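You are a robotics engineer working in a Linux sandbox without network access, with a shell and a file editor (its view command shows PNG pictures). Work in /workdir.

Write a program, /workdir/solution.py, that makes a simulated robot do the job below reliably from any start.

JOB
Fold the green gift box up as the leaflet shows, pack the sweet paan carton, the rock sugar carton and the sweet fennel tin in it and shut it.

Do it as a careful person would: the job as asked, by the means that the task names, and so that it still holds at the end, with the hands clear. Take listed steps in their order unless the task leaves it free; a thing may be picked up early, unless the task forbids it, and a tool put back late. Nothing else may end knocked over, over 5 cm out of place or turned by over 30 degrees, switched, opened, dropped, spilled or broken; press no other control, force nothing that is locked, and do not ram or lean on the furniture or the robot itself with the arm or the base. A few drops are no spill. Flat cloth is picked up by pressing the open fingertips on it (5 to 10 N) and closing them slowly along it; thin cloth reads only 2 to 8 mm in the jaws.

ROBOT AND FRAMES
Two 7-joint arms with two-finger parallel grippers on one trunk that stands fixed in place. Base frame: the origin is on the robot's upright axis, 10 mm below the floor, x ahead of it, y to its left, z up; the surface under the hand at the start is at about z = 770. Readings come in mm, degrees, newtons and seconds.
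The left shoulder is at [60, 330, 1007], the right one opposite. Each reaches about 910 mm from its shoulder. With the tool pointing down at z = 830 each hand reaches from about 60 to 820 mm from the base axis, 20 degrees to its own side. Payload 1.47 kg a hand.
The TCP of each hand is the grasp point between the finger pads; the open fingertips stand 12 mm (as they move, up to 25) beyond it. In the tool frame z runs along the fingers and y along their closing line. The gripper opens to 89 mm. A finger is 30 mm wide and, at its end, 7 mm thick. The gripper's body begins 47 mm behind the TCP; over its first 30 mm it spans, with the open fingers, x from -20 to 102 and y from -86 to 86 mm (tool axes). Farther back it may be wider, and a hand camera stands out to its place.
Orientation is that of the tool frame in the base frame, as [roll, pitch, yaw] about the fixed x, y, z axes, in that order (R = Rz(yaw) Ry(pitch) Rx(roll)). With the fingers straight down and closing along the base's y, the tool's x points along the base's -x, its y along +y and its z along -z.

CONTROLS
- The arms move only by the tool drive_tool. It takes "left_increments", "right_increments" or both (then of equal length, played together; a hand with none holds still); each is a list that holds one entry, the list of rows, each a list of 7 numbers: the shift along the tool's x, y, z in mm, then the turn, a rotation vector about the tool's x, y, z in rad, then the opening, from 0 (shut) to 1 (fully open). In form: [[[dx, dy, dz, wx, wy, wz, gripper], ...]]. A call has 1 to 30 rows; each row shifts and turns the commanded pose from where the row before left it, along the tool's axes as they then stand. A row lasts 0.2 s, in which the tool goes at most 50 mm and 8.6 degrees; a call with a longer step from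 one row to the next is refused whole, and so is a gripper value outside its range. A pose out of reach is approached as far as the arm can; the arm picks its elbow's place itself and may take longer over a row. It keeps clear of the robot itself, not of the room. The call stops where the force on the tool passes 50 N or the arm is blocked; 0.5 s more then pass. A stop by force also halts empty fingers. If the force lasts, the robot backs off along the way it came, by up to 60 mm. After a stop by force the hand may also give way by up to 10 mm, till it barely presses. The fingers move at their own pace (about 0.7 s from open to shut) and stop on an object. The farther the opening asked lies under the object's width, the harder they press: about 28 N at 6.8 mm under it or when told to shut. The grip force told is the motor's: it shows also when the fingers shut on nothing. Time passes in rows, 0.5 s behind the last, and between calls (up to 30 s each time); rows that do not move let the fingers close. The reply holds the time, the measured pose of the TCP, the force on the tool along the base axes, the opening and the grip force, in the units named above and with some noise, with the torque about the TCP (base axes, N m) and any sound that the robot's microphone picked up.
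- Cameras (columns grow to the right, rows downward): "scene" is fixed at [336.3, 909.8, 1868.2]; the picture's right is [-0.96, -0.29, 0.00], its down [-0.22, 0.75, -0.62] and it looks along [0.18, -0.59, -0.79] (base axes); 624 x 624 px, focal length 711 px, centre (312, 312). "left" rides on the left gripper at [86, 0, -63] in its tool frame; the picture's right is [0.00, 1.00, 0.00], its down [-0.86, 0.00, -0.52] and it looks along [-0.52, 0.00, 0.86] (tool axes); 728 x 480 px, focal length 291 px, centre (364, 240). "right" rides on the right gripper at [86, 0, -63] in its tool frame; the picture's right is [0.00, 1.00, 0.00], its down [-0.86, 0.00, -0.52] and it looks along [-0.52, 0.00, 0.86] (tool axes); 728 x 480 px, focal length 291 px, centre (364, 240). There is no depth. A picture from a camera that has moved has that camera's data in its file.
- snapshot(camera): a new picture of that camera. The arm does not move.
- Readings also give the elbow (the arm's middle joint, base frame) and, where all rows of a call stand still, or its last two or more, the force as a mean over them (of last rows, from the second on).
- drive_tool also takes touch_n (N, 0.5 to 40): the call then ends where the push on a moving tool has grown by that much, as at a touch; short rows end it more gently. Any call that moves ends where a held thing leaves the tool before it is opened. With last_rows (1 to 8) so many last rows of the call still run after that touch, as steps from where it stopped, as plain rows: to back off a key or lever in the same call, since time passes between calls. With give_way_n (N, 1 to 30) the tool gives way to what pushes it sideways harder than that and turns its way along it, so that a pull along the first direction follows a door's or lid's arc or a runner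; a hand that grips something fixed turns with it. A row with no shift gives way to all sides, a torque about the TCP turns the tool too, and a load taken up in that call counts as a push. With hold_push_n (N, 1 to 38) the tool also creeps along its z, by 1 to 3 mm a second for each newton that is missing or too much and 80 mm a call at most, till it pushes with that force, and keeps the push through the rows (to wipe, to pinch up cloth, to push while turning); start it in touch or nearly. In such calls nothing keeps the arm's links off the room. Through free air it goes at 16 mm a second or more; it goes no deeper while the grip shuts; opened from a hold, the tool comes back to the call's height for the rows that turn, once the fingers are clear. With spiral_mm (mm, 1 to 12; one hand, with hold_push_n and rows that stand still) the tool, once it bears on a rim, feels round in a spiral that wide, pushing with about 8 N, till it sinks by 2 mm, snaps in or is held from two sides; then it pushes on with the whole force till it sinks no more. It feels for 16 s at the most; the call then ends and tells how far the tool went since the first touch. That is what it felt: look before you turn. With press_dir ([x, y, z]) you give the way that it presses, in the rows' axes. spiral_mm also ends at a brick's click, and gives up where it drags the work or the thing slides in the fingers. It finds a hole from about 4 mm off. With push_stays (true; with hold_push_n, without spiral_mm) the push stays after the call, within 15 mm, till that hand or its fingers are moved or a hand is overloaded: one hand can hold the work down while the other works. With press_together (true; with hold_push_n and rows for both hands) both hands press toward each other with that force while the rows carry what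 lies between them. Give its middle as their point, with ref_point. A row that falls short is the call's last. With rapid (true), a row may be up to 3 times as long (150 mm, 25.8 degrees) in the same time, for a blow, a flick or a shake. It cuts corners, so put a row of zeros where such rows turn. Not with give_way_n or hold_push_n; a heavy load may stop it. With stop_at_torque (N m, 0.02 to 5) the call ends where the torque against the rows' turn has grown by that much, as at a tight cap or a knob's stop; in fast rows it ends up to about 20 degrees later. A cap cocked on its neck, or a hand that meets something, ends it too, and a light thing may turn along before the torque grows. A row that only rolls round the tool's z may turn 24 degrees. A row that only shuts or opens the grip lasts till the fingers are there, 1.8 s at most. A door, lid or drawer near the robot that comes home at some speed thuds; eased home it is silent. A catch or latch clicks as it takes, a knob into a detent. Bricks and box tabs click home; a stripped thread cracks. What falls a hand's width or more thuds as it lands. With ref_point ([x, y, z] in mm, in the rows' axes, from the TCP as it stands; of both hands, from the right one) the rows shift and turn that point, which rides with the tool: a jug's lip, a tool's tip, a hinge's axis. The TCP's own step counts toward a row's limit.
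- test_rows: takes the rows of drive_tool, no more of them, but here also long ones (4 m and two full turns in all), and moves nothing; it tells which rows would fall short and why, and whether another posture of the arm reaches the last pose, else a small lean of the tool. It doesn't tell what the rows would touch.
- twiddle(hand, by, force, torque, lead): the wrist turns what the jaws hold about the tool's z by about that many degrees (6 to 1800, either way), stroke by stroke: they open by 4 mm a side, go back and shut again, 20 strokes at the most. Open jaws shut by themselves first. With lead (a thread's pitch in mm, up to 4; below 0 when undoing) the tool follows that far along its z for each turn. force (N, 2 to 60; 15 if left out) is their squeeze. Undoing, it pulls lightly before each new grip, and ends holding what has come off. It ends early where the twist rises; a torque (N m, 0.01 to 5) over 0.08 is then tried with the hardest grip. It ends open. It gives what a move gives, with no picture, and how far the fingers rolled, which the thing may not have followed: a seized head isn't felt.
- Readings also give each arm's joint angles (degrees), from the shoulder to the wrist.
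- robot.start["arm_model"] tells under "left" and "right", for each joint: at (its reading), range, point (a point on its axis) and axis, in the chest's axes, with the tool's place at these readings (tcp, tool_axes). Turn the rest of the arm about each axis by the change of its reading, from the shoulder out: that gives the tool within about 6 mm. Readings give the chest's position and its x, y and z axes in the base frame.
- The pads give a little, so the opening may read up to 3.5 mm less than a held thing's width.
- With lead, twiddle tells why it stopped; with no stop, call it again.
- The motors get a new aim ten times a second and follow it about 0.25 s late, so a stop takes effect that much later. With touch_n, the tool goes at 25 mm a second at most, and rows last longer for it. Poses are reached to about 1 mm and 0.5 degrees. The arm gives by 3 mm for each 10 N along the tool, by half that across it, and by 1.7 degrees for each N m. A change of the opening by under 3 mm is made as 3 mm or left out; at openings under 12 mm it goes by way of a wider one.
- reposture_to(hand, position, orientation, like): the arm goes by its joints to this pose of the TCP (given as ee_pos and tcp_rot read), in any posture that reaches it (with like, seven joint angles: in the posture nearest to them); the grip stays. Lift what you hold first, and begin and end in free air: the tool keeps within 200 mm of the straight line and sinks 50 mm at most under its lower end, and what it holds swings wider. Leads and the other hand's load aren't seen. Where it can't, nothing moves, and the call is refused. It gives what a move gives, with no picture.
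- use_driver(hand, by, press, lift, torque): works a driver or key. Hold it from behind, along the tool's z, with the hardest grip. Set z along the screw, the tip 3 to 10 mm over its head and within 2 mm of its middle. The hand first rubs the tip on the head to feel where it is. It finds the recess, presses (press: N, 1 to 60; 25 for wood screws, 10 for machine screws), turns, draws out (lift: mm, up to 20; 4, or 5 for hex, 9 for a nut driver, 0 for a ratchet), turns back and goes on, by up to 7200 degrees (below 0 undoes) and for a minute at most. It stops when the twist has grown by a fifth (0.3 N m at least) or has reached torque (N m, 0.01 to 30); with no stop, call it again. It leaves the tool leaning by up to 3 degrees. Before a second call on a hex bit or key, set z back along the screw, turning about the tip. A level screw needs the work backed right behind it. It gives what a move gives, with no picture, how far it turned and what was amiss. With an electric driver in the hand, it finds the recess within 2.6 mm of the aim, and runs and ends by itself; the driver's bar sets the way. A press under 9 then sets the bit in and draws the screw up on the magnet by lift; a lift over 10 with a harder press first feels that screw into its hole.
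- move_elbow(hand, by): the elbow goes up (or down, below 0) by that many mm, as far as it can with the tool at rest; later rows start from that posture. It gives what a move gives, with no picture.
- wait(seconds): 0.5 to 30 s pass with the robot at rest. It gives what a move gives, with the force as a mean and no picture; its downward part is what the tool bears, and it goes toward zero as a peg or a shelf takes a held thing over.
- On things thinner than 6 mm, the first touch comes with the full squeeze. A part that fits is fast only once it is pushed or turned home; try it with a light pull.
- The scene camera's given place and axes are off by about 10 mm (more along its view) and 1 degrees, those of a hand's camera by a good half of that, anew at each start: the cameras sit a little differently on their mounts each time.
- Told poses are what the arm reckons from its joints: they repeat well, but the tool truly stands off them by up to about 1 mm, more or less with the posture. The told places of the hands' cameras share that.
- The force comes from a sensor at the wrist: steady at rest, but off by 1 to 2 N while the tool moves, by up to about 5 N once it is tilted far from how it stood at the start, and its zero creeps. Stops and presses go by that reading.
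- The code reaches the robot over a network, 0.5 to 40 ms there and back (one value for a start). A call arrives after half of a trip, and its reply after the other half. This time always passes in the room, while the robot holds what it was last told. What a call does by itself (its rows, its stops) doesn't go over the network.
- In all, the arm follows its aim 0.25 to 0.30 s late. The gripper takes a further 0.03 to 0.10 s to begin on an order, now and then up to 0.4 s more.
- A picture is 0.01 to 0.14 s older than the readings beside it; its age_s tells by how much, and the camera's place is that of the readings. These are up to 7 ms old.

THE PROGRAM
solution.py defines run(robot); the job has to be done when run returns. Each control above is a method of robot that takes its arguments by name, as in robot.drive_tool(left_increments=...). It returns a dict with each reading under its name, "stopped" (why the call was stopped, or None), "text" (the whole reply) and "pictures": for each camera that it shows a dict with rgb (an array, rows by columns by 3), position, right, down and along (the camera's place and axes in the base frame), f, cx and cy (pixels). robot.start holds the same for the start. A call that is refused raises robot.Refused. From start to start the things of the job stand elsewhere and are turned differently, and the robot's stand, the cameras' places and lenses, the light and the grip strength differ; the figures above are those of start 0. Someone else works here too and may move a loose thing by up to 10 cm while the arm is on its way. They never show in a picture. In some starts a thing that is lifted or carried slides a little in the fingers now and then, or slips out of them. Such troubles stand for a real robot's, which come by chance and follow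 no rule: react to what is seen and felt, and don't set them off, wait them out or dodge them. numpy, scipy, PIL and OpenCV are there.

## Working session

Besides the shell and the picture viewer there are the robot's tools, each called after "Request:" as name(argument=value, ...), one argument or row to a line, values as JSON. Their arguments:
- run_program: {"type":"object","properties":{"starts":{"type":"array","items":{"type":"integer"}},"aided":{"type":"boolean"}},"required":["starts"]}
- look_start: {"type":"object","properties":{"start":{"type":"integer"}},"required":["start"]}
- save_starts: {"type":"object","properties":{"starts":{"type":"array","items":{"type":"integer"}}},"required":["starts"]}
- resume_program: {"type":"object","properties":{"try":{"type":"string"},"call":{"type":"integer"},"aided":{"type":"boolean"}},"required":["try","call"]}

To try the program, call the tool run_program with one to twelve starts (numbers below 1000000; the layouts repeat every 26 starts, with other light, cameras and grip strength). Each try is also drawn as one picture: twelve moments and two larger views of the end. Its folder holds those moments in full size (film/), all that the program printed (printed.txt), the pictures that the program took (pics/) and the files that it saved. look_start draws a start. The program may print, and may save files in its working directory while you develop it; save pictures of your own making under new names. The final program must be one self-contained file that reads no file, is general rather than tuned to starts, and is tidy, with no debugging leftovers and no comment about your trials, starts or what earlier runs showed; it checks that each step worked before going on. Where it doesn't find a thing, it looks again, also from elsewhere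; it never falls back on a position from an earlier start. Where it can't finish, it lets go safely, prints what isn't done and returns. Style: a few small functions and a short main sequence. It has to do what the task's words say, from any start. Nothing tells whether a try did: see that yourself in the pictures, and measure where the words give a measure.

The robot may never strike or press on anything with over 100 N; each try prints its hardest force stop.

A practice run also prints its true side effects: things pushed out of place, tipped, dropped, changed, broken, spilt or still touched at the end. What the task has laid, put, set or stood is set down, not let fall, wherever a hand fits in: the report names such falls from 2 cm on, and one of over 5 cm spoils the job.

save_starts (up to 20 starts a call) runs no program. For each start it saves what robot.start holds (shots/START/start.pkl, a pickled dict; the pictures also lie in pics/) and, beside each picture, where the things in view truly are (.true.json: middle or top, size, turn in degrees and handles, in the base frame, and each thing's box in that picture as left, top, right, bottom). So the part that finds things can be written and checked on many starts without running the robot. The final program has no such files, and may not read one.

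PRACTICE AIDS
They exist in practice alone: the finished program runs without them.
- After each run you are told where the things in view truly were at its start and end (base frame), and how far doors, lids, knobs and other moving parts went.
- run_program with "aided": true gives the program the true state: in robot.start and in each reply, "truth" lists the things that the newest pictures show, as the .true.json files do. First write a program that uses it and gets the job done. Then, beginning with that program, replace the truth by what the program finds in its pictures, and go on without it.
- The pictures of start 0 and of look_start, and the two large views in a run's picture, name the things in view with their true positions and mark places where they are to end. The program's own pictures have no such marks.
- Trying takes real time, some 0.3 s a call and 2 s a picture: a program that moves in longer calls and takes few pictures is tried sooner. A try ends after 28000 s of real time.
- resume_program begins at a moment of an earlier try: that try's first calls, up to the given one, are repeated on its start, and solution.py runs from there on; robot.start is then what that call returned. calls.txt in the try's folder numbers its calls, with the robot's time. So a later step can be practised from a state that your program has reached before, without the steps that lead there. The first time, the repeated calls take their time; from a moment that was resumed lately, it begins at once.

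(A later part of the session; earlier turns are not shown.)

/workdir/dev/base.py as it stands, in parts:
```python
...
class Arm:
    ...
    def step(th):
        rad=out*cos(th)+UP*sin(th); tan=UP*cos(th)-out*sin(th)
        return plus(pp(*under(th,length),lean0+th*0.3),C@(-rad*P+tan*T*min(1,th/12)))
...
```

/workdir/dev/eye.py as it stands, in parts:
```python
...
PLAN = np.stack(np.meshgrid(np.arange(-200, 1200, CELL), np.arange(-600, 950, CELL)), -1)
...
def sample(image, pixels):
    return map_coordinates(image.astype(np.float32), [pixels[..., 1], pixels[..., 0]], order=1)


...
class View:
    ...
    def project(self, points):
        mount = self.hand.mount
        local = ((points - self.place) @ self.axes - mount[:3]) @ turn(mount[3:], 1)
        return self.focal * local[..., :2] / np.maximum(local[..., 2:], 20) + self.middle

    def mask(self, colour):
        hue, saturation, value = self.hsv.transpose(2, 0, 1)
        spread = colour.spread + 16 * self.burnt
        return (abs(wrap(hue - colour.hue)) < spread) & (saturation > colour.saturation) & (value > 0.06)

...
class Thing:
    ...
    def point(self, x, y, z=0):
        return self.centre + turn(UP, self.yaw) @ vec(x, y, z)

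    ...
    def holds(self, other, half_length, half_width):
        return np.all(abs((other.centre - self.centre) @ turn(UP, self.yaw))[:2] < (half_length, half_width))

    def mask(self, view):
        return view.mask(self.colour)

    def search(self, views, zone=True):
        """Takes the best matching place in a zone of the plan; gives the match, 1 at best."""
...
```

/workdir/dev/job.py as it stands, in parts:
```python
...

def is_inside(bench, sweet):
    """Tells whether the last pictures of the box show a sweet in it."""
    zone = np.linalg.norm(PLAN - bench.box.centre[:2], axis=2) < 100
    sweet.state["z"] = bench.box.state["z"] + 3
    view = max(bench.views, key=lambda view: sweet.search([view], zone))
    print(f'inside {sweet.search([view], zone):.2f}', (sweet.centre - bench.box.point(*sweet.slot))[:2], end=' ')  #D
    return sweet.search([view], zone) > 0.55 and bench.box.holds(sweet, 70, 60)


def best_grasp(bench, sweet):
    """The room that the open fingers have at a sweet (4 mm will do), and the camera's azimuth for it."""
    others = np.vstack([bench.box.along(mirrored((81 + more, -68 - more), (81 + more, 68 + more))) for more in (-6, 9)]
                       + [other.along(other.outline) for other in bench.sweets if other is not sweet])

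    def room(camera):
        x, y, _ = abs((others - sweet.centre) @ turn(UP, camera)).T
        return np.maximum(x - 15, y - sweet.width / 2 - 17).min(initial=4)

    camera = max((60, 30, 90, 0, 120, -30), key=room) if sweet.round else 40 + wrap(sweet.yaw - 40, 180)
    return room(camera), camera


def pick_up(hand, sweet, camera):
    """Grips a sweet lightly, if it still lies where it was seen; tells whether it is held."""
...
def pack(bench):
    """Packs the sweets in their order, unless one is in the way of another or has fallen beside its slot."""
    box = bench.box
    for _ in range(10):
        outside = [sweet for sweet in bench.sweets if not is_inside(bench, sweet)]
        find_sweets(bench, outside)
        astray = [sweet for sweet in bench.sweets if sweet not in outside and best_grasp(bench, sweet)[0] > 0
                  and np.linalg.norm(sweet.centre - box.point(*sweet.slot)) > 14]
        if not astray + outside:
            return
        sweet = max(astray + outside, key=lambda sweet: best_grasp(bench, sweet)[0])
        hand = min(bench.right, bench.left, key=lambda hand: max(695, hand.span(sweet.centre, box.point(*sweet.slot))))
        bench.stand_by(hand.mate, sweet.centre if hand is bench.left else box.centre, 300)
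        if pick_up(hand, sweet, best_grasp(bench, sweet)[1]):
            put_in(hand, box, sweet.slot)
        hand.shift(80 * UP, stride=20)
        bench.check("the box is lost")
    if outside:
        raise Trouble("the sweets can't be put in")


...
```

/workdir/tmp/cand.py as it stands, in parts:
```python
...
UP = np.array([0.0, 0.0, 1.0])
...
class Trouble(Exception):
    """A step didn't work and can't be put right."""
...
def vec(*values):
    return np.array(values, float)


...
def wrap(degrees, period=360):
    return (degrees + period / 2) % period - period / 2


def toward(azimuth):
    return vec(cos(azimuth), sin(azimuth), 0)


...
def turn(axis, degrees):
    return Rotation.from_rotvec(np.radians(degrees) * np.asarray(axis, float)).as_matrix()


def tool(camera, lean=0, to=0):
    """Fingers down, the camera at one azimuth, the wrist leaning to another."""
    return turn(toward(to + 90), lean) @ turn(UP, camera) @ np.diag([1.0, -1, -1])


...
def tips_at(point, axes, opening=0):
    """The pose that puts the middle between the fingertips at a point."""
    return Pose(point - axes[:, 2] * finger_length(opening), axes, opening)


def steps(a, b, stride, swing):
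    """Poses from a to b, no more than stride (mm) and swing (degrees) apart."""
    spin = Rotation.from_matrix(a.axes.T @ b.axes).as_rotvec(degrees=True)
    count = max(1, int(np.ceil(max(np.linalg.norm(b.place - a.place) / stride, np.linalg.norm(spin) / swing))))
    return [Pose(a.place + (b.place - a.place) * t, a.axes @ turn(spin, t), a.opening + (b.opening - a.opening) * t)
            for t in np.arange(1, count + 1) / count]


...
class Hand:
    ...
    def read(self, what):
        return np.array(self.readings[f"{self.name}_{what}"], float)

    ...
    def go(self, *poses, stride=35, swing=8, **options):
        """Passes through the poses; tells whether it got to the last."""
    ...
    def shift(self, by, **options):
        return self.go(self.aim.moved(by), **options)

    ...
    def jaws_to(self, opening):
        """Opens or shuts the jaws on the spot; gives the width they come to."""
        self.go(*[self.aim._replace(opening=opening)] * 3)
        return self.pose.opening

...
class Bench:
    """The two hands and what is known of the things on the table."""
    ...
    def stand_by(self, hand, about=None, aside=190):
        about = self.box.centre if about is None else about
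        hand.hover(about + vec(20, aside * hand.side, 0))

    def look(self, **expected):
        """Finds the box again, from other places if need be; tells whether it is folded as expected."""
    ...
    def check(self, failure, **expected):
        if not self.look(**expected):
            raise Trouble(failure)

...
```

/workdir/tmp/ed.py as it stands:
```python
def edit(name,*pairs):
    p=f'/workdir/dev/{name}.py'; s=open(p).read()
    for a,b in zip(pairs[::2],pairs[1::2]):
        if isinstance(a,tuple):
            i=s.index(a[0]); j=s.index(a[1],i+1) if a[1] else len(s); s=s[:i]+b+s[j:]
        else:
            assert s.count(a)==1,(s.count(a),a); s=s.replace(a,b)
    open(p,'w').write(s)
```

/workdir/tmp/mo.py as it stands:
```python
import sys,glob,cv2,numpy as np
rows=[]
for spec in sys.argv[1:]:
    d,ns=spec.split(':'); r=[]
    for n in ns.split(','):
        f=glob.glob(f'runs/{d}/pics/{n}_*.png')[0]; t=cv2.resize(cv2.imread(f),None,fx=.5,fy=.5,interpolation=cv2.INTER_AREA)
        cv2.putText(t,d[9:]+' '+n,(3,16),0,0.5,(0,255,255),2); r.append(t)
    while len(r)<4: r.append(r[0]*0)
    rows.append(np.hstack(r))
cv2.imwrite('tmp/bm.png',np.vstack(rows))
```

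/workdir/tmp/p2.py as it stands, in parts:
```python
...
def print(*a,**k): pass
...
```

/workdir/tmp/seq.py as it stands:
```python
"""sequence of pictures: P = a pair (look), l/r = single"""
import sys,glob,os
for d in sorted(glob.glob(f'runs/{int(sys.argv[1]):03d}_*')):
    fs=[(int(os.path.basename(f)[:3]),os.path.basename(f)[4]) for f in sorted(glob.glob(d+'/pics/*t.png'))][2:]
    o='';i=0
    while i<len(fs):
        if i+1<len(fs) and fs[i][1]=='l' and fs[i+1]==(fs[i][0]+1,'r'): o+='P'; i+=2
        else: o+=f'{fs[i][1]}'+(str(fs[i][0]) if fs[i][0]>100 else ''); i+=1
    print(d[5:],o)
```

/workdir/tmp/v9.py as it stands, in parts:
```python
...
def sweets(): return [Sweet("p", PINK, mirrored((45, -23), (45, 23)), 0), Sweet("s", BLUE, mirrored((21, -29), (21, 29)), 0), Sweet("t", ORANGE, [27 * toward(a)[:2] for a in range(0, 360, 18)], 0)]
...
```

```bash
cd /workdir; cat > dev/drops.py <<'E'


def where(bench):
    box=bench.box; o=[]; T={}
    for h in bench.hands:
        for t in h.robot.snapshot(camera=h.name).get('truth',[]): T[t['name']]=t
    for s in bench.sweets:
        t=T.get(s.name)
        o.append(f"{s.name.split()[1][0]}{np.round((vec(*t['centre'])-box.centre)@turn(UP,box.yaw)).astype(int)} y{wrap(t['yaw']-box.yaw-90,180):.0f} t{t.get('tilt')}" if t else '?')
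    return ' '.join(o)

def drops(bench):
    box=bench.box; hand=bench.right
    for i,x,y,a in DROPS:
        sweet=bench.sweets[i]; is_inside(bench,sweet); bench.stand_by(bench.left,box.centre,300)
        if pick_up(hand,sweet,best_grasp(bench,sweet)[1]):
            hand.go(tips_at(box.point(x,y,71),tool(box.yaw+90+a),hand.aim.opening),stride=25)
            hand.jaws_to(sweet.width+9)
        hand.shift(80*UP,stride=20); bench.check('lost'); before=where(bench)
        t=hand.readings['time_s']
        try: pack(bench); r='ok'
        except Trouble as e: r=str(e)
        builtins.print('DROP',i,x,y,a,':',before,'->',r,round(hand.readings['time_s']-t),where(bench)); print('DROP',i,x,y,a)
        if r!='ok': raise Trouble('exp')
DROPS=[(2,20,-38,0),(1,20,-45,-20),(0,-35,-45,-10),(2,20,-55,-30),(1,20,-60,-30),(2,20,-80,0),(1,20,-85,-30),(0,-35,-60,-20),(0,-35,-90,-30),(2,20,-68,0),(0,-35,-69,-20)]
STEPS=STEPS[:-1]+(drops,shut)
def attempt(bench,step): step(bench)
E
./mk 61:62 pack drops
```

```text
runs/061_start62 call 280
```

Request:
resume_program(
  try="061_start62",
  call=280,
  aided=true,
)

```text
start 62: the program crashed; ended at 552 s after 0 calls; force stops 0; side effects: none; picture: runs/069_start62/film.png
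truly, at the start (base frame, mm): green gift box middle [585.0, 132.0, 756.0], turned 4.0 degrees; sweet paan carton middle [601.0, -133.0, 773.0], turned -53.0 degrees; green gift box inside top [585.0, 133.0, 757.0], turned 4.0 degrees; rock sugar carton middle [526.0, -170.0, 772.0], turned -53.0 degrees; sweet fennel tin middle [599.0, -250.0, 772.0], turned -53.0 degrees; green gift box left back ear middle [472.0, 219.0, 756.0], turned to 0.0 degrees (shut 90.0, open 0.0); green gift box back wall middle [577.0, 228.0, 756.0], turned to -0.0 degrees (shut 90.0, open 0.0); green gift box left side middle [479.0, 124.0, 756.0], turned to -0.0 degrees (shut 90.0, open 0.0); green gift box left lid wing middle [475.0, 314.0, 756.0], turned to 0.0 degrees (shut 90.0, open 0.0); green gift box lid middle [570.0, 318.0, 756.0], turned to 0.0 degrees (shut 90.0, open 0.0); green gift box right back ear middle [683.0, 235.0, 756.0], turned to 0.0 degrees (shut 90.0, open 0.0); green gift box right side middle [691.0, 140.0, 756.0], turned to -0.0 degrees (shut 90.0, open 0.0); green gift box left front ear middle [487.0, 26.0, 756.0], turned to -0.0 degrees (shut 90.0, open 0.0); green gift box front wall middle [592.0, 36.0, 756.0], turned to -0.0 degrees (shut 90.0, open 0.0); green gift box right lid wing middle [665.0, 329.0, 756.0], turned to 0.0 degrees (shut 90.0, open 0.0); green gift box wall top middle [594.0, 8.0, 756.0], turned to -0.0 degrees (shut 90.0, open 0.0)
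truly, at the end (base frame, mm): green gift box middle [539.0, 87.0, 756.0], turned 10.0 degrees; sweet paan carton middle [601.0, -133.0, 773.0], turned -53.0 degrees; green gift box inside top [539.0, 89.0, 757.0], turned 10.0 degrees; rock sugar carton middle [526.0, -170.0, 772.0], turned -53.0 degrees; sweet fennel tin middle [599.0, -250.0, 772.0], turned -53.0 degrees; green gift box lid flap middle [501.0, 300.0, 888.0], turned to 46.6 degrees (shut 90.0, open 0.0); green gift box right lid wing middle [588.0, 252.0, 844.0], turned to 88.5 degrees (shut 90.0, open 0.0); green gift box lid middle [510.0, 247.0, 828.0], turned to -0.5 degrees (shut 90.0, open 0.0); green gift box left lid wing middle [436.0, 224.0, 844.0], turned to 89.6 degrees (shut 90.0, open 0.0); green gift box wall top middle [552.0, 20.0, 805.0], turned to 88.6 degrees (shut 90.0, open 0.0); green gift box left front ear middle [500.0, 11.0, 781.0], turned to 89.6 degrees (shut 90.0, open 0.0); green gift box front wall middle [552.0, 17.0, 781.0], turned to 89.4 degrees (shut 90.0, open 0.0); green gift box inner wall middle [551.0, 24.0, 781.0], turned to 90.6 degrees (shut 90.0, open 0.0); green gift box back wall middle [523.0, 177.0, 771.0], turned to 38.6 degrees (shut 90.0, open 0.0); green gift box right back ear middle [580.0, 165.0, 780.0], turned to 88.9 degrees (shut 90.0, open 0.0); green gift box right front ear middle [603.0, 29.0, 781.0], turned to 89.6 degrees (shut 90.0, open 0.0)
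truly, parts that move: green gift box left back ear turns from 90 (shut) to 0 (open) degrees: 0 at the start, -31.2 to 169 on the way, 89.9 at the end; green gift box back wall turns from 90 (shut) to 0 (open) degrees: -0 at the start, -0.7 to 89.1 on the way, 38.6 at the end; green gift box left side turns from 90 (shut) to 0 (open) degrees: -0 at the start, -0 to 147.6 on the way, 89.7 at the end; green gift box left lid wing turns from 90 (shut) to 0 (open) degrees: 0 at the start, 0 to 161.5 on the way, 89.6 at the end; green gift box lid turns from 90 (shut) to 0 (open) degrees: 0 at the start, -0.6 to 0.9 on the way, -0.5 at the end; green gift box right back ear turns from 90 (shut) to 0 (open) degrees: 0 at the start, -27.9 to 167.5 on the way, 88.9 at the end; green gift box right side turns from 90 (shut) to 0 (open) degrees: -0 at the start, -0 to 146.8 on the way, 89.8 at the end; green gift box left front ear turns from 90 (shut) to 0 (open) degrees: -0 at the start, -31.3 to 166.4 on the way, 89.6 at the end
Traceback (most recent call last):
  File "solution.py", line 1342, in run
    attempt(bench, to_do[0])
    ~~~~~~~^^^^^^^^^^^^^^^^^
  File "solution.py", line 1373, in attempt
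    def attempt(bench,step): step(bench)
                             ~~~~^^^^^^^
  File "solution.py", line 1218, in pack
    outside = [sweet for sweet in bench.sweets if not is_inside(bench, sweet)]
                                                      ~~~~~~~~~^^^^^^^^^^^^^^
  File "solution.py", line 1172, in is_inside
    view = max(bench.views, key=lambda view: sweet.search([view], zone))
ValueError: max() iterable argument is empty
```

```bash
cd /workdir; sed -i 's/^def attempt(bench,step): step(bench)/def attempt(bench,step): bench.views or bench.look(); step(bench)/' dev/drops.py; ./mk 61:62 pack drops
```

```text
runs/061_start62 call 280
```

Request:
resume_program(
  try="061_start62",
  call=280,
  aided=true,
)

```text
start 62: the program ran to its end; ended at 897 s after 260 calls; force stops 0; side effects: none; picture: runs/070_start62/film.png
truly, at the start (base frame, mm): green gift box middle [585.0, 132.0, 756.0], turned 4.0 degrees; sweet paan carton middle [601.0, -133.0, 773.0], turned -53.0 degrees; green gift box inside top [585.0, 133.0, 757.0], turned 4.0 degrees; rock sugar carton middle [526.0, -170.0, 772.0], turned -53.0 degrees; sweet fennel tin middle [599.0, -250.0, 772.0], turned -53.0 degrees; green gift box left back ear middle [472.0, 219.0, 756.0], turned to 0.0 degrees (shut 90.0, open 0.0); green gift box back wall middle [577.0, 228.0, 756.0], turned to -0.0 degrees (shut 90.0, open 0.0); green gift box left side middle [479.0, 124.0, 756.0], turned to -0.0 degrees (shut 90.0, open 0.0); green gift box left lid wing middle [475.0, 314.0, 756.0], turned to 0.0 degrees (shut 90.0, open 0.0); green gift box lid middle [570.0, 318.0, 756.0], turned to 0.0 degrees (shut 90.0, open 0.0); green gift box right back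 ear middle [683.0, 235.0, 756.0], turned to 0.0 degrees (shut 90.0, open 0.0); green gift box right side middle [691.0, 140.0, 756.0], turned to -0.0 degrees (shut 90.0, open 0.0); green gift box left front ear middle [487.0, 26.0, 756.0], turned to -0.0 degrees (shut 90.0, open 0.0); green gift box front wall middle [592.0, 36.0, 756.0], turned to -0.0 degrees (shut 90.0, open 0.0); green gift box right lid wing middle [665.0, 329.0, 756.0], turned to 0.0 degrees (shut 90.0, open 0.0); green gift box wall top middle [594.0, 8.0, 756.0], turned to -0.0 degrees (shut 90.0, open 0.0)
truly, at the end (base frame, mm): green gift box inside top [539.0, 98.0, 757.0], turned 11.0 degrees; green gift box wall top middle [551.0, 29.0, 805.0], turned to 88.6 degrees (shut 90.0, open 0.0); green gift box front wall middle [552.0, 26.0, 781.0], turned to 89.4 degrees (shut 90.0, open 0.0); green gift box lid flap middle [550.0, 37.0, 784.0], turned to 86.7 degrees (shut 90.0, open 0.0); green gift box inner wall middle [551.0, 33.0, 781.0], turned to 90.5 degrees (shut 90.0, open 0.0); green gift box back wall middle [525.0, 168.0, 781.0], turned to 87.4 degrees (shut 90.0, open 0.0); green gift box right front ear middle [603.0, 39.0, 781.0], turned to 89.6 degrees (shut 90.0, open 0.0); sweets board middle [590.0, -185.0, 758.0], turned -53.0 degrees; green gift box lid middle [538.0, 104.0, 804.0], turned to 93.0 degrees (shut 90.0, open 0.0); green gift box left lid wing middle [462.0, 86.0, 786.0], turned to 88.8 degrees (shut 90.0, open 0.0); green gift box left side middle [459.0, 81.0, 781.0], turned to 89.4 degrees (shut 90.0, open 0.0); green gift box right lid wing middle [614.0, 115.0, 786.0], turned to 88.1 degrees (shut 90.0, open 0.0); green gift box right side middle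 [619.0, 112.0, 781.0], turned to 89.3 degrees (shut 90.0, open 0.0); steel cup of fennel seeds middle [889.0, -169.0, 774.0], turned -91.0 degrees
truly, parts that move: green gift box left back ear turns from 90 (shut) to 0 (open) degrees: 0 at the start, 0 to 90.1 on the way, 89.4 at the end; green gift box back wall turns from 90 (shut) to 0 (open) degrees: -0 at the start, -0 to 90.5 on the way, 87.4 at the end; green gift box left side turns from 90 (shut) to 0 (open) degrees: -0 at the start, -0 to 89.8 on the way, 89.4 at the end; green gift box left lid wing turns from 90 (shut) to 0 (open) degrees: 0 at the start, 0 to 89.6 on the way, 88.8 at the end; green gift box lid turns from 90 (shut) to 0 (open) degrees: 0 at the start, -0.5 to 93 on the way, 93 at the end; green gift box right back ear turns from 90 (shut) to 0 (open) degrees: 0 at the start, 0 to 90.1 on the way, 89.4 at the end; green gift box right side turns from 90 (shut) to 0 (open) degrees: -0 at the start, -0 to 89.8 on the way, 89.3 at the end; green gift box left front ear turns from 90 (shut) to 0 (open) degrees: -0 at the start, -0 to 89.6 on the way, 89.6 at the end
DROP 2 20 -38 0 : p[-40   1  14] y0 t0 s[30 32 13] y-90 t0 f[ 30 -23  13] y67 t0 -> ok 0 p[-40   1  14] y0 t0 s[30 32 13] y-90 t0 f[ 30 -23  13] y67 t0
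DROP 1 20 -45 -20 : p[-39   1  14] y0 t0 s[30 32 13] y-90 t0 f[ 30 -23  13] y67 t0 -> ok 0 p[-39   1  14] y0 t0 s[30 32 13] y-90 t0 f[ 30 -23  13] y67 t0
DROP 0 -35 -45 -10 : p[-39   1  14] y0 t0 s[30 32 13] y-90 t0 f[ 30 -23  13] y67 t0 -> ok 0 p[-39   1  14] y0 t0 s[30 32 13] y-90 t0 f[ 30 -23  13] y67 t0
DROP 2 20 -55 -30 : p[-40   1  14] y0 t0 s[30 32 13] y-90 t0 f[ 29 -23  13] y67 t0 -> ok 0 p[-40   1  14] y0 t0 s[30 32 13] y-90 t0 f[ 29 -23  13] y67 t0
DROP 1 20 -60 -30 : p[-40   1  14] y0 t0 s[30 31 13] y-90 t0 f[ 29 -23  13] y66 t0 -> ok 0 p[-40   1  14] y0 t0 s[30 31 13] y-90 t0 f[ 29 -23  13] y66 t0
DROP 2 20 -80 0 : p[-40   1  14] y0 t0 s[30 31 13] y-90 t0 f[ 29 -24  13] y67 t0 -> ok 0 p[-40   1  14] y0 t0 s[30 31 13] y-90 t0 f[ 29 -24  13] y67 t0
DROP 1 20 -85 -30 : p[-40   0  14] y0 t0 s[30 32 13] y-90 t0 f[ 29 -24  13] y67 t0 -> ok 0 p[-40   0  14] y0 t0 s[30 32 13] y-90 t0 f[ 29 -24  13] y67 t0
DROP 0 -35 -60 -20 : p[-40   0  14] y0 t0 s[30 32 13] y-90 t0 f[ 29 -24  13] y66 t0 -> ok 0 p[-40   0  14] y0 t0 s[30 32 13] y-90 t0 f[ 29 -24  13] y66 t0
DROP 0 -35 -90 -30 : p[-40   0  14] y0 t0 s[30 32 13] y-90 t0 f[ 29 -24  13] y66 t0 -> ok 0 p[-40   0  14] y0 t0 s[30 32 13] y-90 t0 f[ 29 -24  13] y66 t0
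DROP 2 20 -68 0 : p[-42   1  14] y-1 t0 s[30 32 13] y-90 t0 f[ 29 -24  13] y66 t0 -> ok 0 p[-42   1  14] y-1 t0 s[30 32 13] y-90 t0 f[ 29 -24  13] y66 t0
DROP 0 -35 -69 -20 : p[-41   1  14] y-1 t0 s[30 32 13] y-90 t0 f[ 29 -24  13] y67 t0 -> ok 0 p[-41   1  14] y-1 t0 s[30 32 13] y-90 t0 f[ 29 -24  13] y67 t0
The gift box is folded, packed and shut.
```

```bash
cd /workdir; ./lg 70 62 "== drops" | grep -v "^[0-9]*s SEE [01]" | sed -E 's/^(inside [^]]*\] ){3}//' | cut -c1-150 | head -24
```

```text
== drops 663.9
inside 0.98 [1. 0.1] low 672s SEE sweet fenn 0.67 [570.1 67.7 756.8] 342.0 err[-0.9 -3.3] -5.0 | 
DROP 2 20 -38 0
inside 0.95 [2.1 -2.2] low 690s SEE rock sugar 0.39 [561.2 123.7 756.8] 282.0 err[-0.8 -1.3] -89.0 | Rside:89
DROP 1 20 -45 -20
inside 0.97 [1.2 0.9] low 704s SEE sweet paan 0.52 [498. 78.6 756.8] 282.0 err[-2. -3.4] 1.0 | Lside:89
DROP 0 -35 -45 -10
inside 0.99 [-0.3 0.1] low 720s SEE sweet fenn 0.65 [570.9 69.7 756.8] 342.0 err[-1.1 -1.3] -6.0 | Lside:90
DROP 2 20 -55 -30
inside 0.96 [1.9 -2.4] low 738s SEE rock sugar 0.43 [561.8 123.6 756.8] 282.0 err[-1.2 -1.4] -89.0 | [539, 88, 756] y10 t0
DROP 1 20 -60 -30
inside 0.99 [-0.5 3.5] low 752s SEE sweet fenn 0.64 [570.7 69.1 756.8] 342.0 err[-1.3 -1.9] -5.0 | 
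DROP 2 20 -80 0
inside 0.98 [0.9 -3.] low 770s SEE rock sugar 0.43 [562.7 124. 756.8] 282.0 err[-1.3 -2.] -89.0 | 
DROP 1 20 -85 -30
inside 0.97 [3.5 0.2] low 786s SEE sweet paan 0.45 [499.7 78.7 756.8] 282.0 err[-1.3 -3.3] 1.0 | 
DROP 0 -35 -60 -20
inside 0.98 [3.6 0.3] low 802s SEE sweet paan 0.47 [500. 78.8 756.8] 282.0 err[-1. -3.2] 1.0 | 
DROP 0 -35 -90 -30
inside 0.99 [-1.7 2.7] low 819s SEE sweet fenn 0.70 [572.1 68.7 756.8] 342.0 err[-0.9 -2.3] -5.0 | 
DROP 2 20 -68 0
inside 0.97 [-0.4 0.4] low 837s SEE sweet paan 0.60 [496.9 79. 756.8] 282.0 err[-2.1 -3.] 2.0 | Lside:89 [540, 88, 756] y10 t0
DROP 0 -35 -69 -20
== shut 846.1
```

```bash
cd /workdir; cp keep/063/solution.py solution.py; python3 tmp/seq.py 70 | cut -c1-150; ls runs/070_start62/pics | grep png | sed -n 18,40p | tr '\n' ' '; awk '$2>663 && $2<725 {printf "%s:%s%s ", $1, $2, substr($4,1,1)}' runs/070_start62/calls.txt; sed -n 474,496p dev/job.py; sed -n 168,180p dev/lib.py
```

```text
070_start62 r333r336r337Pr353r356r357Pr365r368r369Pr385r388r389Pr406r407PPPr422r423PPPr436r437PPPr452r453PPPr467r468PPPr481r482PPPr497r498PPPr512r513P
385_right.png 388_right.png 389_right.png 402_left.png 403_right.png 406_right.png 407_right.png 414_left.png 415_right.png 416_left.png 417_right.png 418_left.png 419_right.png 422_right.png 423_right.png 428_left.png 429_right.png 430_left.png 431_right.png 432_left.png 433_right.png 436_right.png 437_right.png 351:663.9d 352:664.0s 353:664.0s 354:667.3d 355:671.5d 356:671.5s 357:671.6s 358:674.4d 359:675.5d 360:676.9d 361:680.7d 362:682.3d 363:682.3s 364:682.3s 365:683.0s 366:683.0s 367:683.9s 368:683.9s 369:685.7d 370:689.5d 371:689.5s 372:689.6s 373:690.8d 374:692.2d 375:695.6d 376:697.1d 377:697.2s 378:697.2s 379:697.9s 380:697.9s 381:698.7s 382:698.8s 383:700.6d 384:704.4d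 385:704.4s 386:704.5s 387:705.7d 388:706.9d 389:708.2d 390:711.6d 391:713.2d 392:713.2s 393:713.3s 394:714.0s 395:714.0s 396:714.9s 397:714.9s 398:716.8d 399:720.1d 400:720.2s 401:720.3s 402:723.2d 403:724.4d     camera = max((60, 30, 90, 0, 120, -30), key=room) if sweet.round else 40 + wrap(sweet.yaw - 40, 180)
    return room(camera), camera


def pick_up(hand, sweet, camera):
    """Grips a sweet lightly, if it still lies where it was seen; tells whether it is held."""
    grasp = tips_at(sweet.centre + 5 * UP, tool(camera), sweet.width)._replace(opening=sweet.width + 18)
    hand.go(grasp.moved(110 * UP), grasp.moved(32 * UP), grasp.moved(30 * UP))
    views = [View(hand)]; print('low', end=' '); report(sweet, views, sweet.fit(views, {"x": 2, "y": 2}))  #D
    if sweet.fit([View(hand)], {"x": 2, "y": 2}) > 0.45 and hand.go(grasp, stride=3, touch_n=5):
        hand.jaws_to(sweet.width + 6)
        hand.jaws_to(sweet.width - 3)
        log('grip %.1f' % hand.read('grip_force'), hand)  #D
    return hand.shift(58 * UP, stride=20) and hand.grips


def put_in(hand, box, slot):
    """Sets a held sweet down in its slot, or back where it came from if it catches on a wall."""
    for down in (tips_at(box.point(*slot, 3 + 5), tool(box.yaw + 90), hand.aim.opening), hand.aim.moved(-58 * UP)):
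        if hand.go(down.moved(63 * UP), stride=25) and hand.go(down.moved(10 * UP), stride=4, touch_n=5):
            hand.go(down, stride=2, touch_n=5)
        log('set %.1f' % hand.read('grip_force'), hand)  #D
        if not hand.grips or hand.pose.place[2] < down.place[2] + 26:
            rows = [row(a, b) for a, b in zip(part, part[1:])]
            reply = self.robot.drive_tool(**{f"{self.name}_increments": [rows]}, **options)
            self.readings.update(reply)
            self.aim = part[-1]
            self.clicks += reply["text"].count("click")
            remarks(reply)  #D
            if reply["stopped"] or "out of reach" in reply["text"]:
                self.sync()
                if reply["stopped"]:
                    self.mate.sync()
                return False
        return True
```

```bash
cd /workdir; python3 tmp/mo.py 070_start62:406,422,436,414; ./lg 70 62 "== drops" | grep '!!' | cut -c1-190 | head; ./lg 70 62 "== pack" | grep 's grip\|s set' | cut -c1-90 | head -12; python3 -c "
import numpy as np
for o in (0,43,55,64,72,76): print(o, round(np.sqrt(55**2-(o/2-9)**2)-29.9,1))"
```

```text
570s grip 5.4 r[600.8 -130.6 767.3] F[0.5 0.1 -0.1] w45.6 
579s set 4.9 r[500.6 84.2 762.3] F[0.8 0.4 -0.1] w45.6 
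613s grip 5.6 r[594.8 -168.2 767.] F[0.4 0.6 0.] w57.5 
622s set 6.0 r[561.4 126.7 762.4] F[0.6 0.4 -0.3] w57.5 
647s grip 3.9 r[600.3 -248.4 767.] F[0.6 0.2 -0.1] w53.1 
656s set 3.1 r[570.9 72.4 762.2] F[0.6 0. -0.7] w53.1 
0 24.4
43 23.7
55 21.9
64 20.1
72 18.0
76 16.8
```

View /workdir/tmp/bm.png

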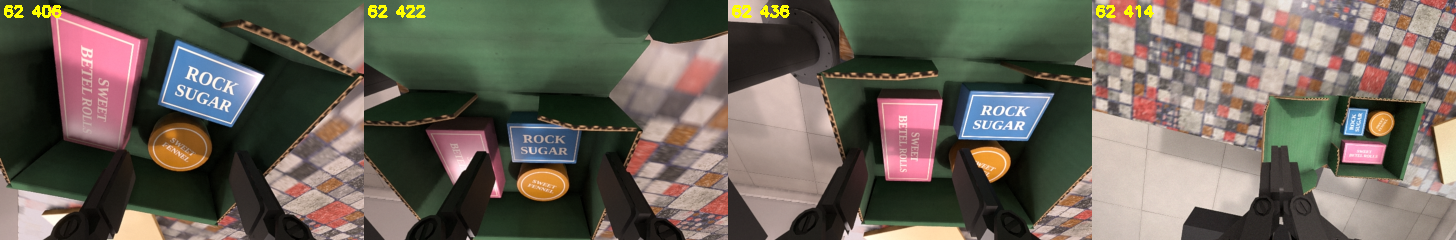

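```bash
cd /workdir/tmp; python3 - <<'E'
from ed import edit
edit('job','''    box = bench.box
    for _ in range(10):
        outside =''','''    box, tried = bench.box, []
    while len(tried) < 12:
        outside =''','''box.point(*sweet.slot)) > 14]''','''box.point(*sweet.slot)) > 14 and tried.count(sweet) < 3]''',
'''        hand = min(bench.right, bench.left, key''','''        tried.append(sweet)
        hand = min(bench.right, bench.left, key''','''    if outside:
        raise Trouble("the sweets can't be put in")
''','''    raise Trouble("the sweets can't be put in")
''')
E
cd ..; python3 - <<'E'
s=open('dev/drops.py').read()
s=s[:s.index('def drops')]+'''
DROPS={(-40,2):[-95,-45],(30,33):[-85,-50],(30,-22):[-80,-50]}
put_in0,B,check0=put_in,[],Bench.check
def put_in(hand,box,slot):
    if not DROPS[slot]: return put_in0(hand,box,slot)
    y=DROPS[slot].pop(0); builtins.print('DROP',slot,y); print('DROP',slot,y)
    way=steps(hand.aim,tips_at(box.point(*slot,71),tool(box.yaw+90),hand.aim.opening),1,1)
    hand.go(min(way,key=lambda p:abs((p.place-box.centre)@toward(box.yaw+90)-y)),stride=25); hand.jaws_to(hand.aim.opening+9)
def check(self,*a,**k): check0(self,*a,**k); builtins.print('  ',where(self))
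Bench.check=check
def attempt(bench,step): bench.views or bench.look(); step(bench)
'''
open('dev/drops.py','w').write(s)
E
./mk 61:62 pack drops
```

```text
runs/061_start62 call 280
```

Request:
resume_program(
  try="061_start62",
  call=280,
  aided=true,
)

```text
start 62: the program ran to its end; ended at 597 s after 35 calls; force stops 0; side effects: sweet paan carton was let fall 3 cm into its place; picture: runs/071_start62/film.png
truly, at the start (base frame, mm): green gift box middle [585.0, 132.0, 756.0], turned 4.0 degrees; sweet paan carton middle [601.0, -133.0, 773.0], turned -53.0 degrees; green gift box inside top [585.0, 133.0, 757.0], turned 4.0 degrees; rock sugar carton middle [526.0, -170.0, 772.0], turned -53.0 degrees; sweet fennel tin middle [599.0, -250.0, 772.0], turned -53.0 degrees; green gift box left back ear middle [472.0, 219.0, 756.0], turned to 0.0 degrees (shut 90.0, open 0.0); green gift box back wall middle [577.0, 228.0, 756.0], turned to -0.0 degrees (shut 90.0, open 0.0); green gift box left side middle [479.0, 124.0, 756.0], turned to -0.0 degrees (shut 90.0, open 0.0); green gift box left lid wing middle [475.0, 314.0, 756.0], turned to 0.0 degrees (shut 90.0, open 0.0); green gift box lid middle [570.0, 318.0, 756.0], turned to 0.0 degrees (shut 90.0, open 0.0); green gift box right back ear middle [683.0, 235.0, 756.0], turned to 0.0 degrees (shut 90.0, open 0.0); green gift box right side middle [691.0, 140.0, 756.0], turned to -0.0 degrees (shut 90.0, open 0.0); green gift box left front ear middle [487.0, 26.0, 756.0], turned to -0.0 degrees (shut 90.0, open 0.0); green gift box front wall middle [592.0, 36.0, 756.0], turned to -0.0 degrees (shut 90.0, open 0.0); green gift box right lid wing middle [665.0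, 329.0, 756.0], turned to 0.0 degrees (shut 90.0, open 0.0); green gift box wall top middle [594.0, 8.0, 756.0], turned to -0.0 degrees (shut 90.0, open 0.0)
truly, at the end (base frame, mm): green gift box middle [540.0, 88.0, 756.0], turned 11.0 degrees; sweet paan carton middle [546.0, -15.0, 793.0], turned -73.0 degrees; green gift box inside top [539.0, 90.0, 757.0], turned 11.0 degrees; rock sugar carton middle [526.0, -170.0, 772.0], turned -53.0 degrees; sweet fennel tin middle [599.0, -250.0, 772.0], turned -53.0 degrees; green gift box lid flap middle [500.0, 301.0, 889.0], turned to 46.6 degrees (shut 90.0, open 0.0); green gift box right lid wing middle [588.0, 253.0, 844.0], turned to 88.5 degrees (shut 90.0, open 0.0); green gift box wall top middle [552.0, 21.0, 805.0], turned to 88.5 degrees (shut 90.0, open 0.0); green gift box lid middle [510.0, 248.0, 828.0], turned to -0.5 degrees (shut 90.0, open 0.0); green gift box left lid wing middle [436.0, 225.0, 844.0], turned to 89.6 degrees (shut 90.0, open 0.0); green gift box front wall middle [553.0, 18.0, 781.0], turned to 89.4 degrees (shut 90.0, open 0.0); green gift box inner wall middle [552.0, 25.0, 781.0], turned to 90.6 degrees (shut 90.0, open 0.0); green gift box right front ear middle [604.0, 31.0, 781.0], turned to 89.6 degrees (shut 90.0, open 0.0); green gift box right side middle [620.0, 104.0, 781.0], turned to 89.8 degrees (shut 90.0, open 0.0); sweets board middle [590.0, -185.0, 758.0], turned -53.0 degrees; green gift box left side middle [459.0, 73.0, 781.0], turned to 89.7 degrees (shut 90.0, open 0.0)
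truly, parts that move: green gift box left back ear turns from 90 (shut) to 0 (open) degrees: 0 at the start, 0 to 89.9 on the way, 89.9 at the end; green gift box back wall turns from 90 (shut) to 0 (open) degrees: -0 at the start, -0 to 38.6 on the way, 38.6 at the end; green gift box left side turns from 90 (shut) to 0 (open) degrees: -0 at the start, -0 to 89.7 on the way, 89.7 at the end; green gift box left lid wing turns from 90 (shut) to 0 (open) degrees: 0 at the start, 0 to 89.6 on the way, 89.6 at the end; green gift box lid turns from 90 (shut) to 0 (open) degrees: 0 at the start, -0.5 to 0 on the way, -0.5 at the end; green gift box right back ear turns from 90 (shut) to 0 (open) degrees: 0 at the start, 0 to 88.9 on the way, 88.9 at the end; green gift box right side turns from 90 (shut) to 0 (open) degrees: -0 at the start, -0 to 89.8 on the way, 89.8 at the end; green gift box left front ear turns from 90 (shut) to 0 (open) degrees: -0 at the start, -0 to -0 on the way, -0 at the end
DROP (-40, 2) -95
   p[ -13 -104   39] y6 t41 s[ -62 -253   18] y26 t0 f[  -5 -345   18] y26 t0
Stopped: the sweet paan carton isn't to be seen. Not done: pack, shut
```

```bash
cd /workdir/tmp; python3 - <<'E'
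from ed import edit
s=open('../dev/job.py').read()
old=s[s.index('def is_inside'):s.index('def best_grasp')]
edit('job',old,'''def match_near(bench, sweet, place):
    """Places a sweet where the last pictures of the box show it, near this place; gives the match."""
    zone = np.linalg.norm(PLAN - place[:2], axis=2) < 100
    sweet.state["z"] = place[2]
    return sweet.search([max(bench.views, key=lambda view: sweet.search([view], zone))], zone)


def is_inside(bench, sweet):
    print(f'inside {match_near(bench, sweet, bench.box.point(0, 0, 3)):.2f}', (sweet.centre - bench.box.point(*sweet.slot))[:2], end=' ')  #D
    return match_near(bench, sweet, bench.box.point(0, 0, 3)) > 0.55 and bench.box.holds(sweet, 70, 60)


def clear_front_wall(bench, sweet):
    """If a sweet has fallen onto the front wall, pushes it off to the side where its middle is."""
    box, places, covered = bench.box, np.arange(-80, 81), []
    for view in bench.views:
        top = np.array([box.point(x, 2 * view.hand.side - 68, 52) for x in places])
        covered += list(places[sample(sweet.mask(view), view.project(top)) > 0.5])
    print('covered', len(covered))  #D
    if len(covered) > 20:
        match_near(bench, sweet, box.point(0, -68, 30))
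        inward = 1 if box.holds(sweet, 100, 68) else -1
        bench.stand_by(bench.left, aside=300)
        bench.right.go(*[tips_at(box.point(np.median(covered), inward * y - 68, z), tool(box.yaw))
                         for y, z in ((-58, 130), (-58, 56), (25, 56), (25, 130))], stride=12)
        bench.check("the box is lost")


''','''        hand.shift(80 * UP, stride=20)
        bench.check("the box is lost")
''','''        hand.shift(80 * UP, stride=20)
        bench.check("the box is lost")
        clear_front_wall(bench, sweet)
''')
E
cd ..; ./mk 61:62 pack drops
```

```text
runs/061_start62 call 280
```

Request:
resume_program(
  try="061_start62",
  call=280,
  aided=true,
)

```text
start 62: the program ran to its end; ended at 834 s after 190 calls; force stops 0; side effects: sweet sugar was dropped, not set down; rock sugar carton was let fall 6 cm into its place; sweet fennel tin was let fall 4 cm into its place; picture: runs/072_start62/film.png
truly, at the start (base frame, mm): green gift box middle [585.0, 132.0, 756.0], turned 4.0 degrees; sweet paan carton middle [601.0, -133.0, 773.0], turned -53.0 degrees; green gift box inside top [585.0, 133.0, 757.0], turned 4.0 degrees; rock sugar carton middle [526.0, -170.0, 772.0], turned -53.0 degrees; sweet fennel tin middle [599.0, -250.0, 772.0], turned -53.0 degrees; green gift box left back ear middle [472.0, 219.0, 756.0], turned to 0.0 degrees (shut 90.0, open 0.0); green gift box back wall middle [577.0, 228.0, 756.0], turned to -0.0 degrees (shut 90.0, open 0.0); green gift box left side middle [479.0, 124.0, 756.0], turned to -0.0 degrees (shut 90.0, open 0.0); green gift box left lid wing middle [475.0, 314.0, 756.0], turned to 0.0 degrees (shut 90.0, open 0.0); green gift box lid middle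 [570.0, 318.0, 756.0], turned to 0.0 degrees (shut 90.0, open 0.0); green gift box right back ear middle [683.0, 235.0, 756.0], turned to 0.0 degrees (shut 90.0, open 0.0); green gift box right side middle [691.0, 140.0, 756.0], turned to -0.0 degrees (shut 90.0, open 0.0); green gift box left front ear middle [487.0, 26.0, 756.0], turned to -0.0 degrees (shut 90.0, open 0.0); green gift box front wall middle [592.0, 36.0, 756.0], turned to -0.0 degrees (shut 90.0, open 0.0); green gift box right lid wing middle [665.0, 329.0, 756.0], turned to 0.0 degrees (shut 90.0, open 0.0); green gift box wall top middle [594.0, 8.0, 756.0], turned to -0.0 degrees (shut 90.0, open 0.0)
truly, at the end (base frame, mm): green gift box middle [534.0, 120.0, 756.0], turned 8.0 degrees; green gift box wall top middle [544.0, 52.0, 805.0], turned to 88.5 degrees (shut 90.0, open 0.0); green gift box lid flap middle [543.0, 60.0, 794.0], turned to 89.9 degrees (shut 90.0, open 0.0); green gift box front wall middle [544.0, 49.0, 781.0], turned to 89.4 degrees (shut 90.0, open 0.0); green gift box back wall middle [523.0, 192.0, 781.0], turned to 87.1 degrees (shut 90.0, open 0.0); green gift box right front ear middle [596.0, 60.0, 781.0], turned to 89.6 degrees (shut 90.0, open 0.0); green gift box lid middle [533.0, 127.0, 810.0], turned to 88.8 degrees (shut 90.0, open 0.0); sweets board middle [590.0, -185.0, 758.0], turned -53.0 degrees; green gift box left lid wing middle [457.0, 112.0, 791.0], turned to 88.9 degrees (shut 90.0, open 0.0); green gift box left side middle [453.0, 108.0, 781.0], turned to 89.7 degrees (shut 90.0, open 0.0); green gift box right lid wing middle [610.0, 134.0, 791.0], turned to 88.0 degrees (shut 90.0, open 0.0); green gift box right side middle [615.0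, 132.0, 781.0], turned to 89.8 degrees (shut 90.0, open 0.0); steel cup of fennel seeds middle [889.0, -169.0, 774.0], turned -91.0 degrees; fresh betel leaf middle [839.0, 536.0, 759.0], its own corners [[814.0, 480.0, 759.0], [872.0, 486.0, 759.0], [843.0, 602.0, 759.0], [840.0, 601.0, 759.0]], 100% lying open
truly, parts that move: green gift box left back ear turns from 90 (shut) to 0 (open) degrees: 0 at the start, 0 to 90.1 on the way, 89.4 at the end; green gift box back wall turns from 90 (shut) to 0 (open) degrees: -0 at the start, -0 to 90.5 on the way, 87.1 at the end; green gift box left side turns from 90 (shut) to 0 (open) degrees: -0 at the start, -0 to 89.7 on the way, 89.7 at the end; green gift box left lid wing turns from 90 (shut) to 0 (open) degrees: 0 at the start, 0 to 89.6 on the way, 88.9 at the end; green gift box lid turns from 90 (shut) to 0 (open) degrees: 0 at the start, -0.6 to 88.8 on the way, 88.8 at the end; green gift box right back ear turns from 90 (shut) to 0 (open) degrees: 0 at the start, 0 to 90.1 on the way, 89.4 at the end; green gift box right side turns from 90 (shut) to 0 (open) degrees: -0 at the start, -0 to 89.8 on the way, 89.8 at the end; green gift box left front ear turns from 90 (shut) to 0 (open) degrees: -0 at the start, -0 to -0 on the way, -0 at the end
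DROP (-40, 2) -95
   p[  -9 -113   36] y7 t38 s[ -60 -252   18] y27 t0 f[  -3 -344   18] y27 t0
   p[ -12 -119   11] y0 t0 s[ -63 -256   18] y26 t0 f[  -6 -349   18] y26 t0
DROP (-40, 2) -45
   p[-33 -40  43] y2 t44 s[ -63 -256   18] y26 t0 f[  -7 -349   18] y26 t0
   p[-32  -8  14] y2 t0 s[ -46 -274   18] y29 t0 f[  15 -363   18] y29 t0
DROP (30, 33) -85
   p[-32 -11  14] y2 t0 s[ -26 -133   10] y72 t180 f[  14 -366   18] y29 t0
   p[-42  -1  14] y-1 t0 s[ -25 -134   10] y71 t180 f[  12 -368   18] y28 t0
DROP (30, 33) -50
   p[-42  -1  14] y-1 t0 s[20 10 13] y65 t0 f[  11 -368   18] y28 t0
DROP (30, -22) -80
   p[-42  -1  14] y-1 t0 s[20 10 13] y65 t0 f[  27 -147   10] y-60 t180
DROP (30, -22) -50
   p[-42  -1  14] y-1 t0 s[21 11 13] y66 t0 f[ 15 -26  30] y68 t85
The gift box is folded, packed and shut.
```

```bash
cd /workdir && ls && ls runs | tail -15 && cat mk && grep -n "covered" runs/072_start62/log.txt | head -40; wc -l dev/*.py
```

```text
dev
keep
lg
mk
old
pics
runs
shots
sm
solution.py
start0
tmp
064_start186
064_start188
064_start189
064_start190
064_start191
064_start192
064_start194
065_start191
066_start191
067_start191
068_start191
069_start62
070_start62
071_start62
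072_start62
#!/usr/bin/env python3
"""./mk : debug build; ./mk RUN STEP : build to resume RUN at STEP (prints call); ./mk final"""
import sys,pickle,glob,re,os
os.chdir('/workdir'); a=sys.argv[1:]; rd=lambda *n:''.join(open(f'dev/{k}.py').read() for k in n)
if a==['final']:
    s=''.join(l for l in rd('lib','eye','bench','job','main').splitlines(True) if not l.rstrip().endswith('#D'))
else:
    res=None
    if a:
        n,_,k=a[0].partition(':'); d=glob.glob(f'runs/{int(n):03d}_start{k or "*"}')[0]; f=open(glob.glob(d+'/**/states.pkl',recursive=True)[0],'rb')
        while (st:=pickle.load(f))[0]!=a[1]: pass
        steps=re.search(r'STEPS = \((.*?)\)',rd('main'),re.S)[1].replace(',',' ').split()
        res=(steps.index(a[1]) if a[1] in steps else 0,pickle.dumps(st).hex())
        print(d,'call',max(int(l.split()[0]) for l in open(d+'/calls.txt') if l.split()[0].isdigit() and float(l.split()[1])<=st[1]+.01))
    s=rd('lib','arms','dbg')+f'RESUME={res!r}\n'+rd('eye','bench','job','main',*a[2:])
open('solution.py','w').write(s); os.system('python3 tmp/lint.py')
10:covered 44
20:covered 109
28:covered 0
36:covered 0
44:covered 0
50:covered 0
56:covered 0
     1 dev/arms.py
   160 dev/base.py
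   128 dev/bench.py
    57 dev/dbg.py
    22 dev/drops.py
     4 dev/exp.py
   296 dev/eye.py
     9 dev/eye_truth.py
   609 dev/job.py
   229 dev/lib.py
    45 dev/main.py
    12 dev/t1.py
    13 dev/t10.py
    28 dev/t11.py
    25 dev/t12.py
    27 dev/t13.py
    16 dev/t14.py
    19 dev/t15.py
    18 dev/t16.py
    22 dev/t17.py
    25 dev/t18.py
    25 dev/t18_ok.py
    18 dev/t19.py
    21 dev/t2.py
    26 dev/t20.py
    25 dev/t21.py
    19 dev/t22.py
    19 dev/t22_ok.py
    25 dev/t23.py
    25 dev/t23_ok.py
    34 dev/t3.py
    21 dev/t4.py
    22 dev/t5.py
    19 dev/t6.py
    20 dev/t7.py
    29 dev/t8.py
    19 dev/t9.py
  2132 total
```

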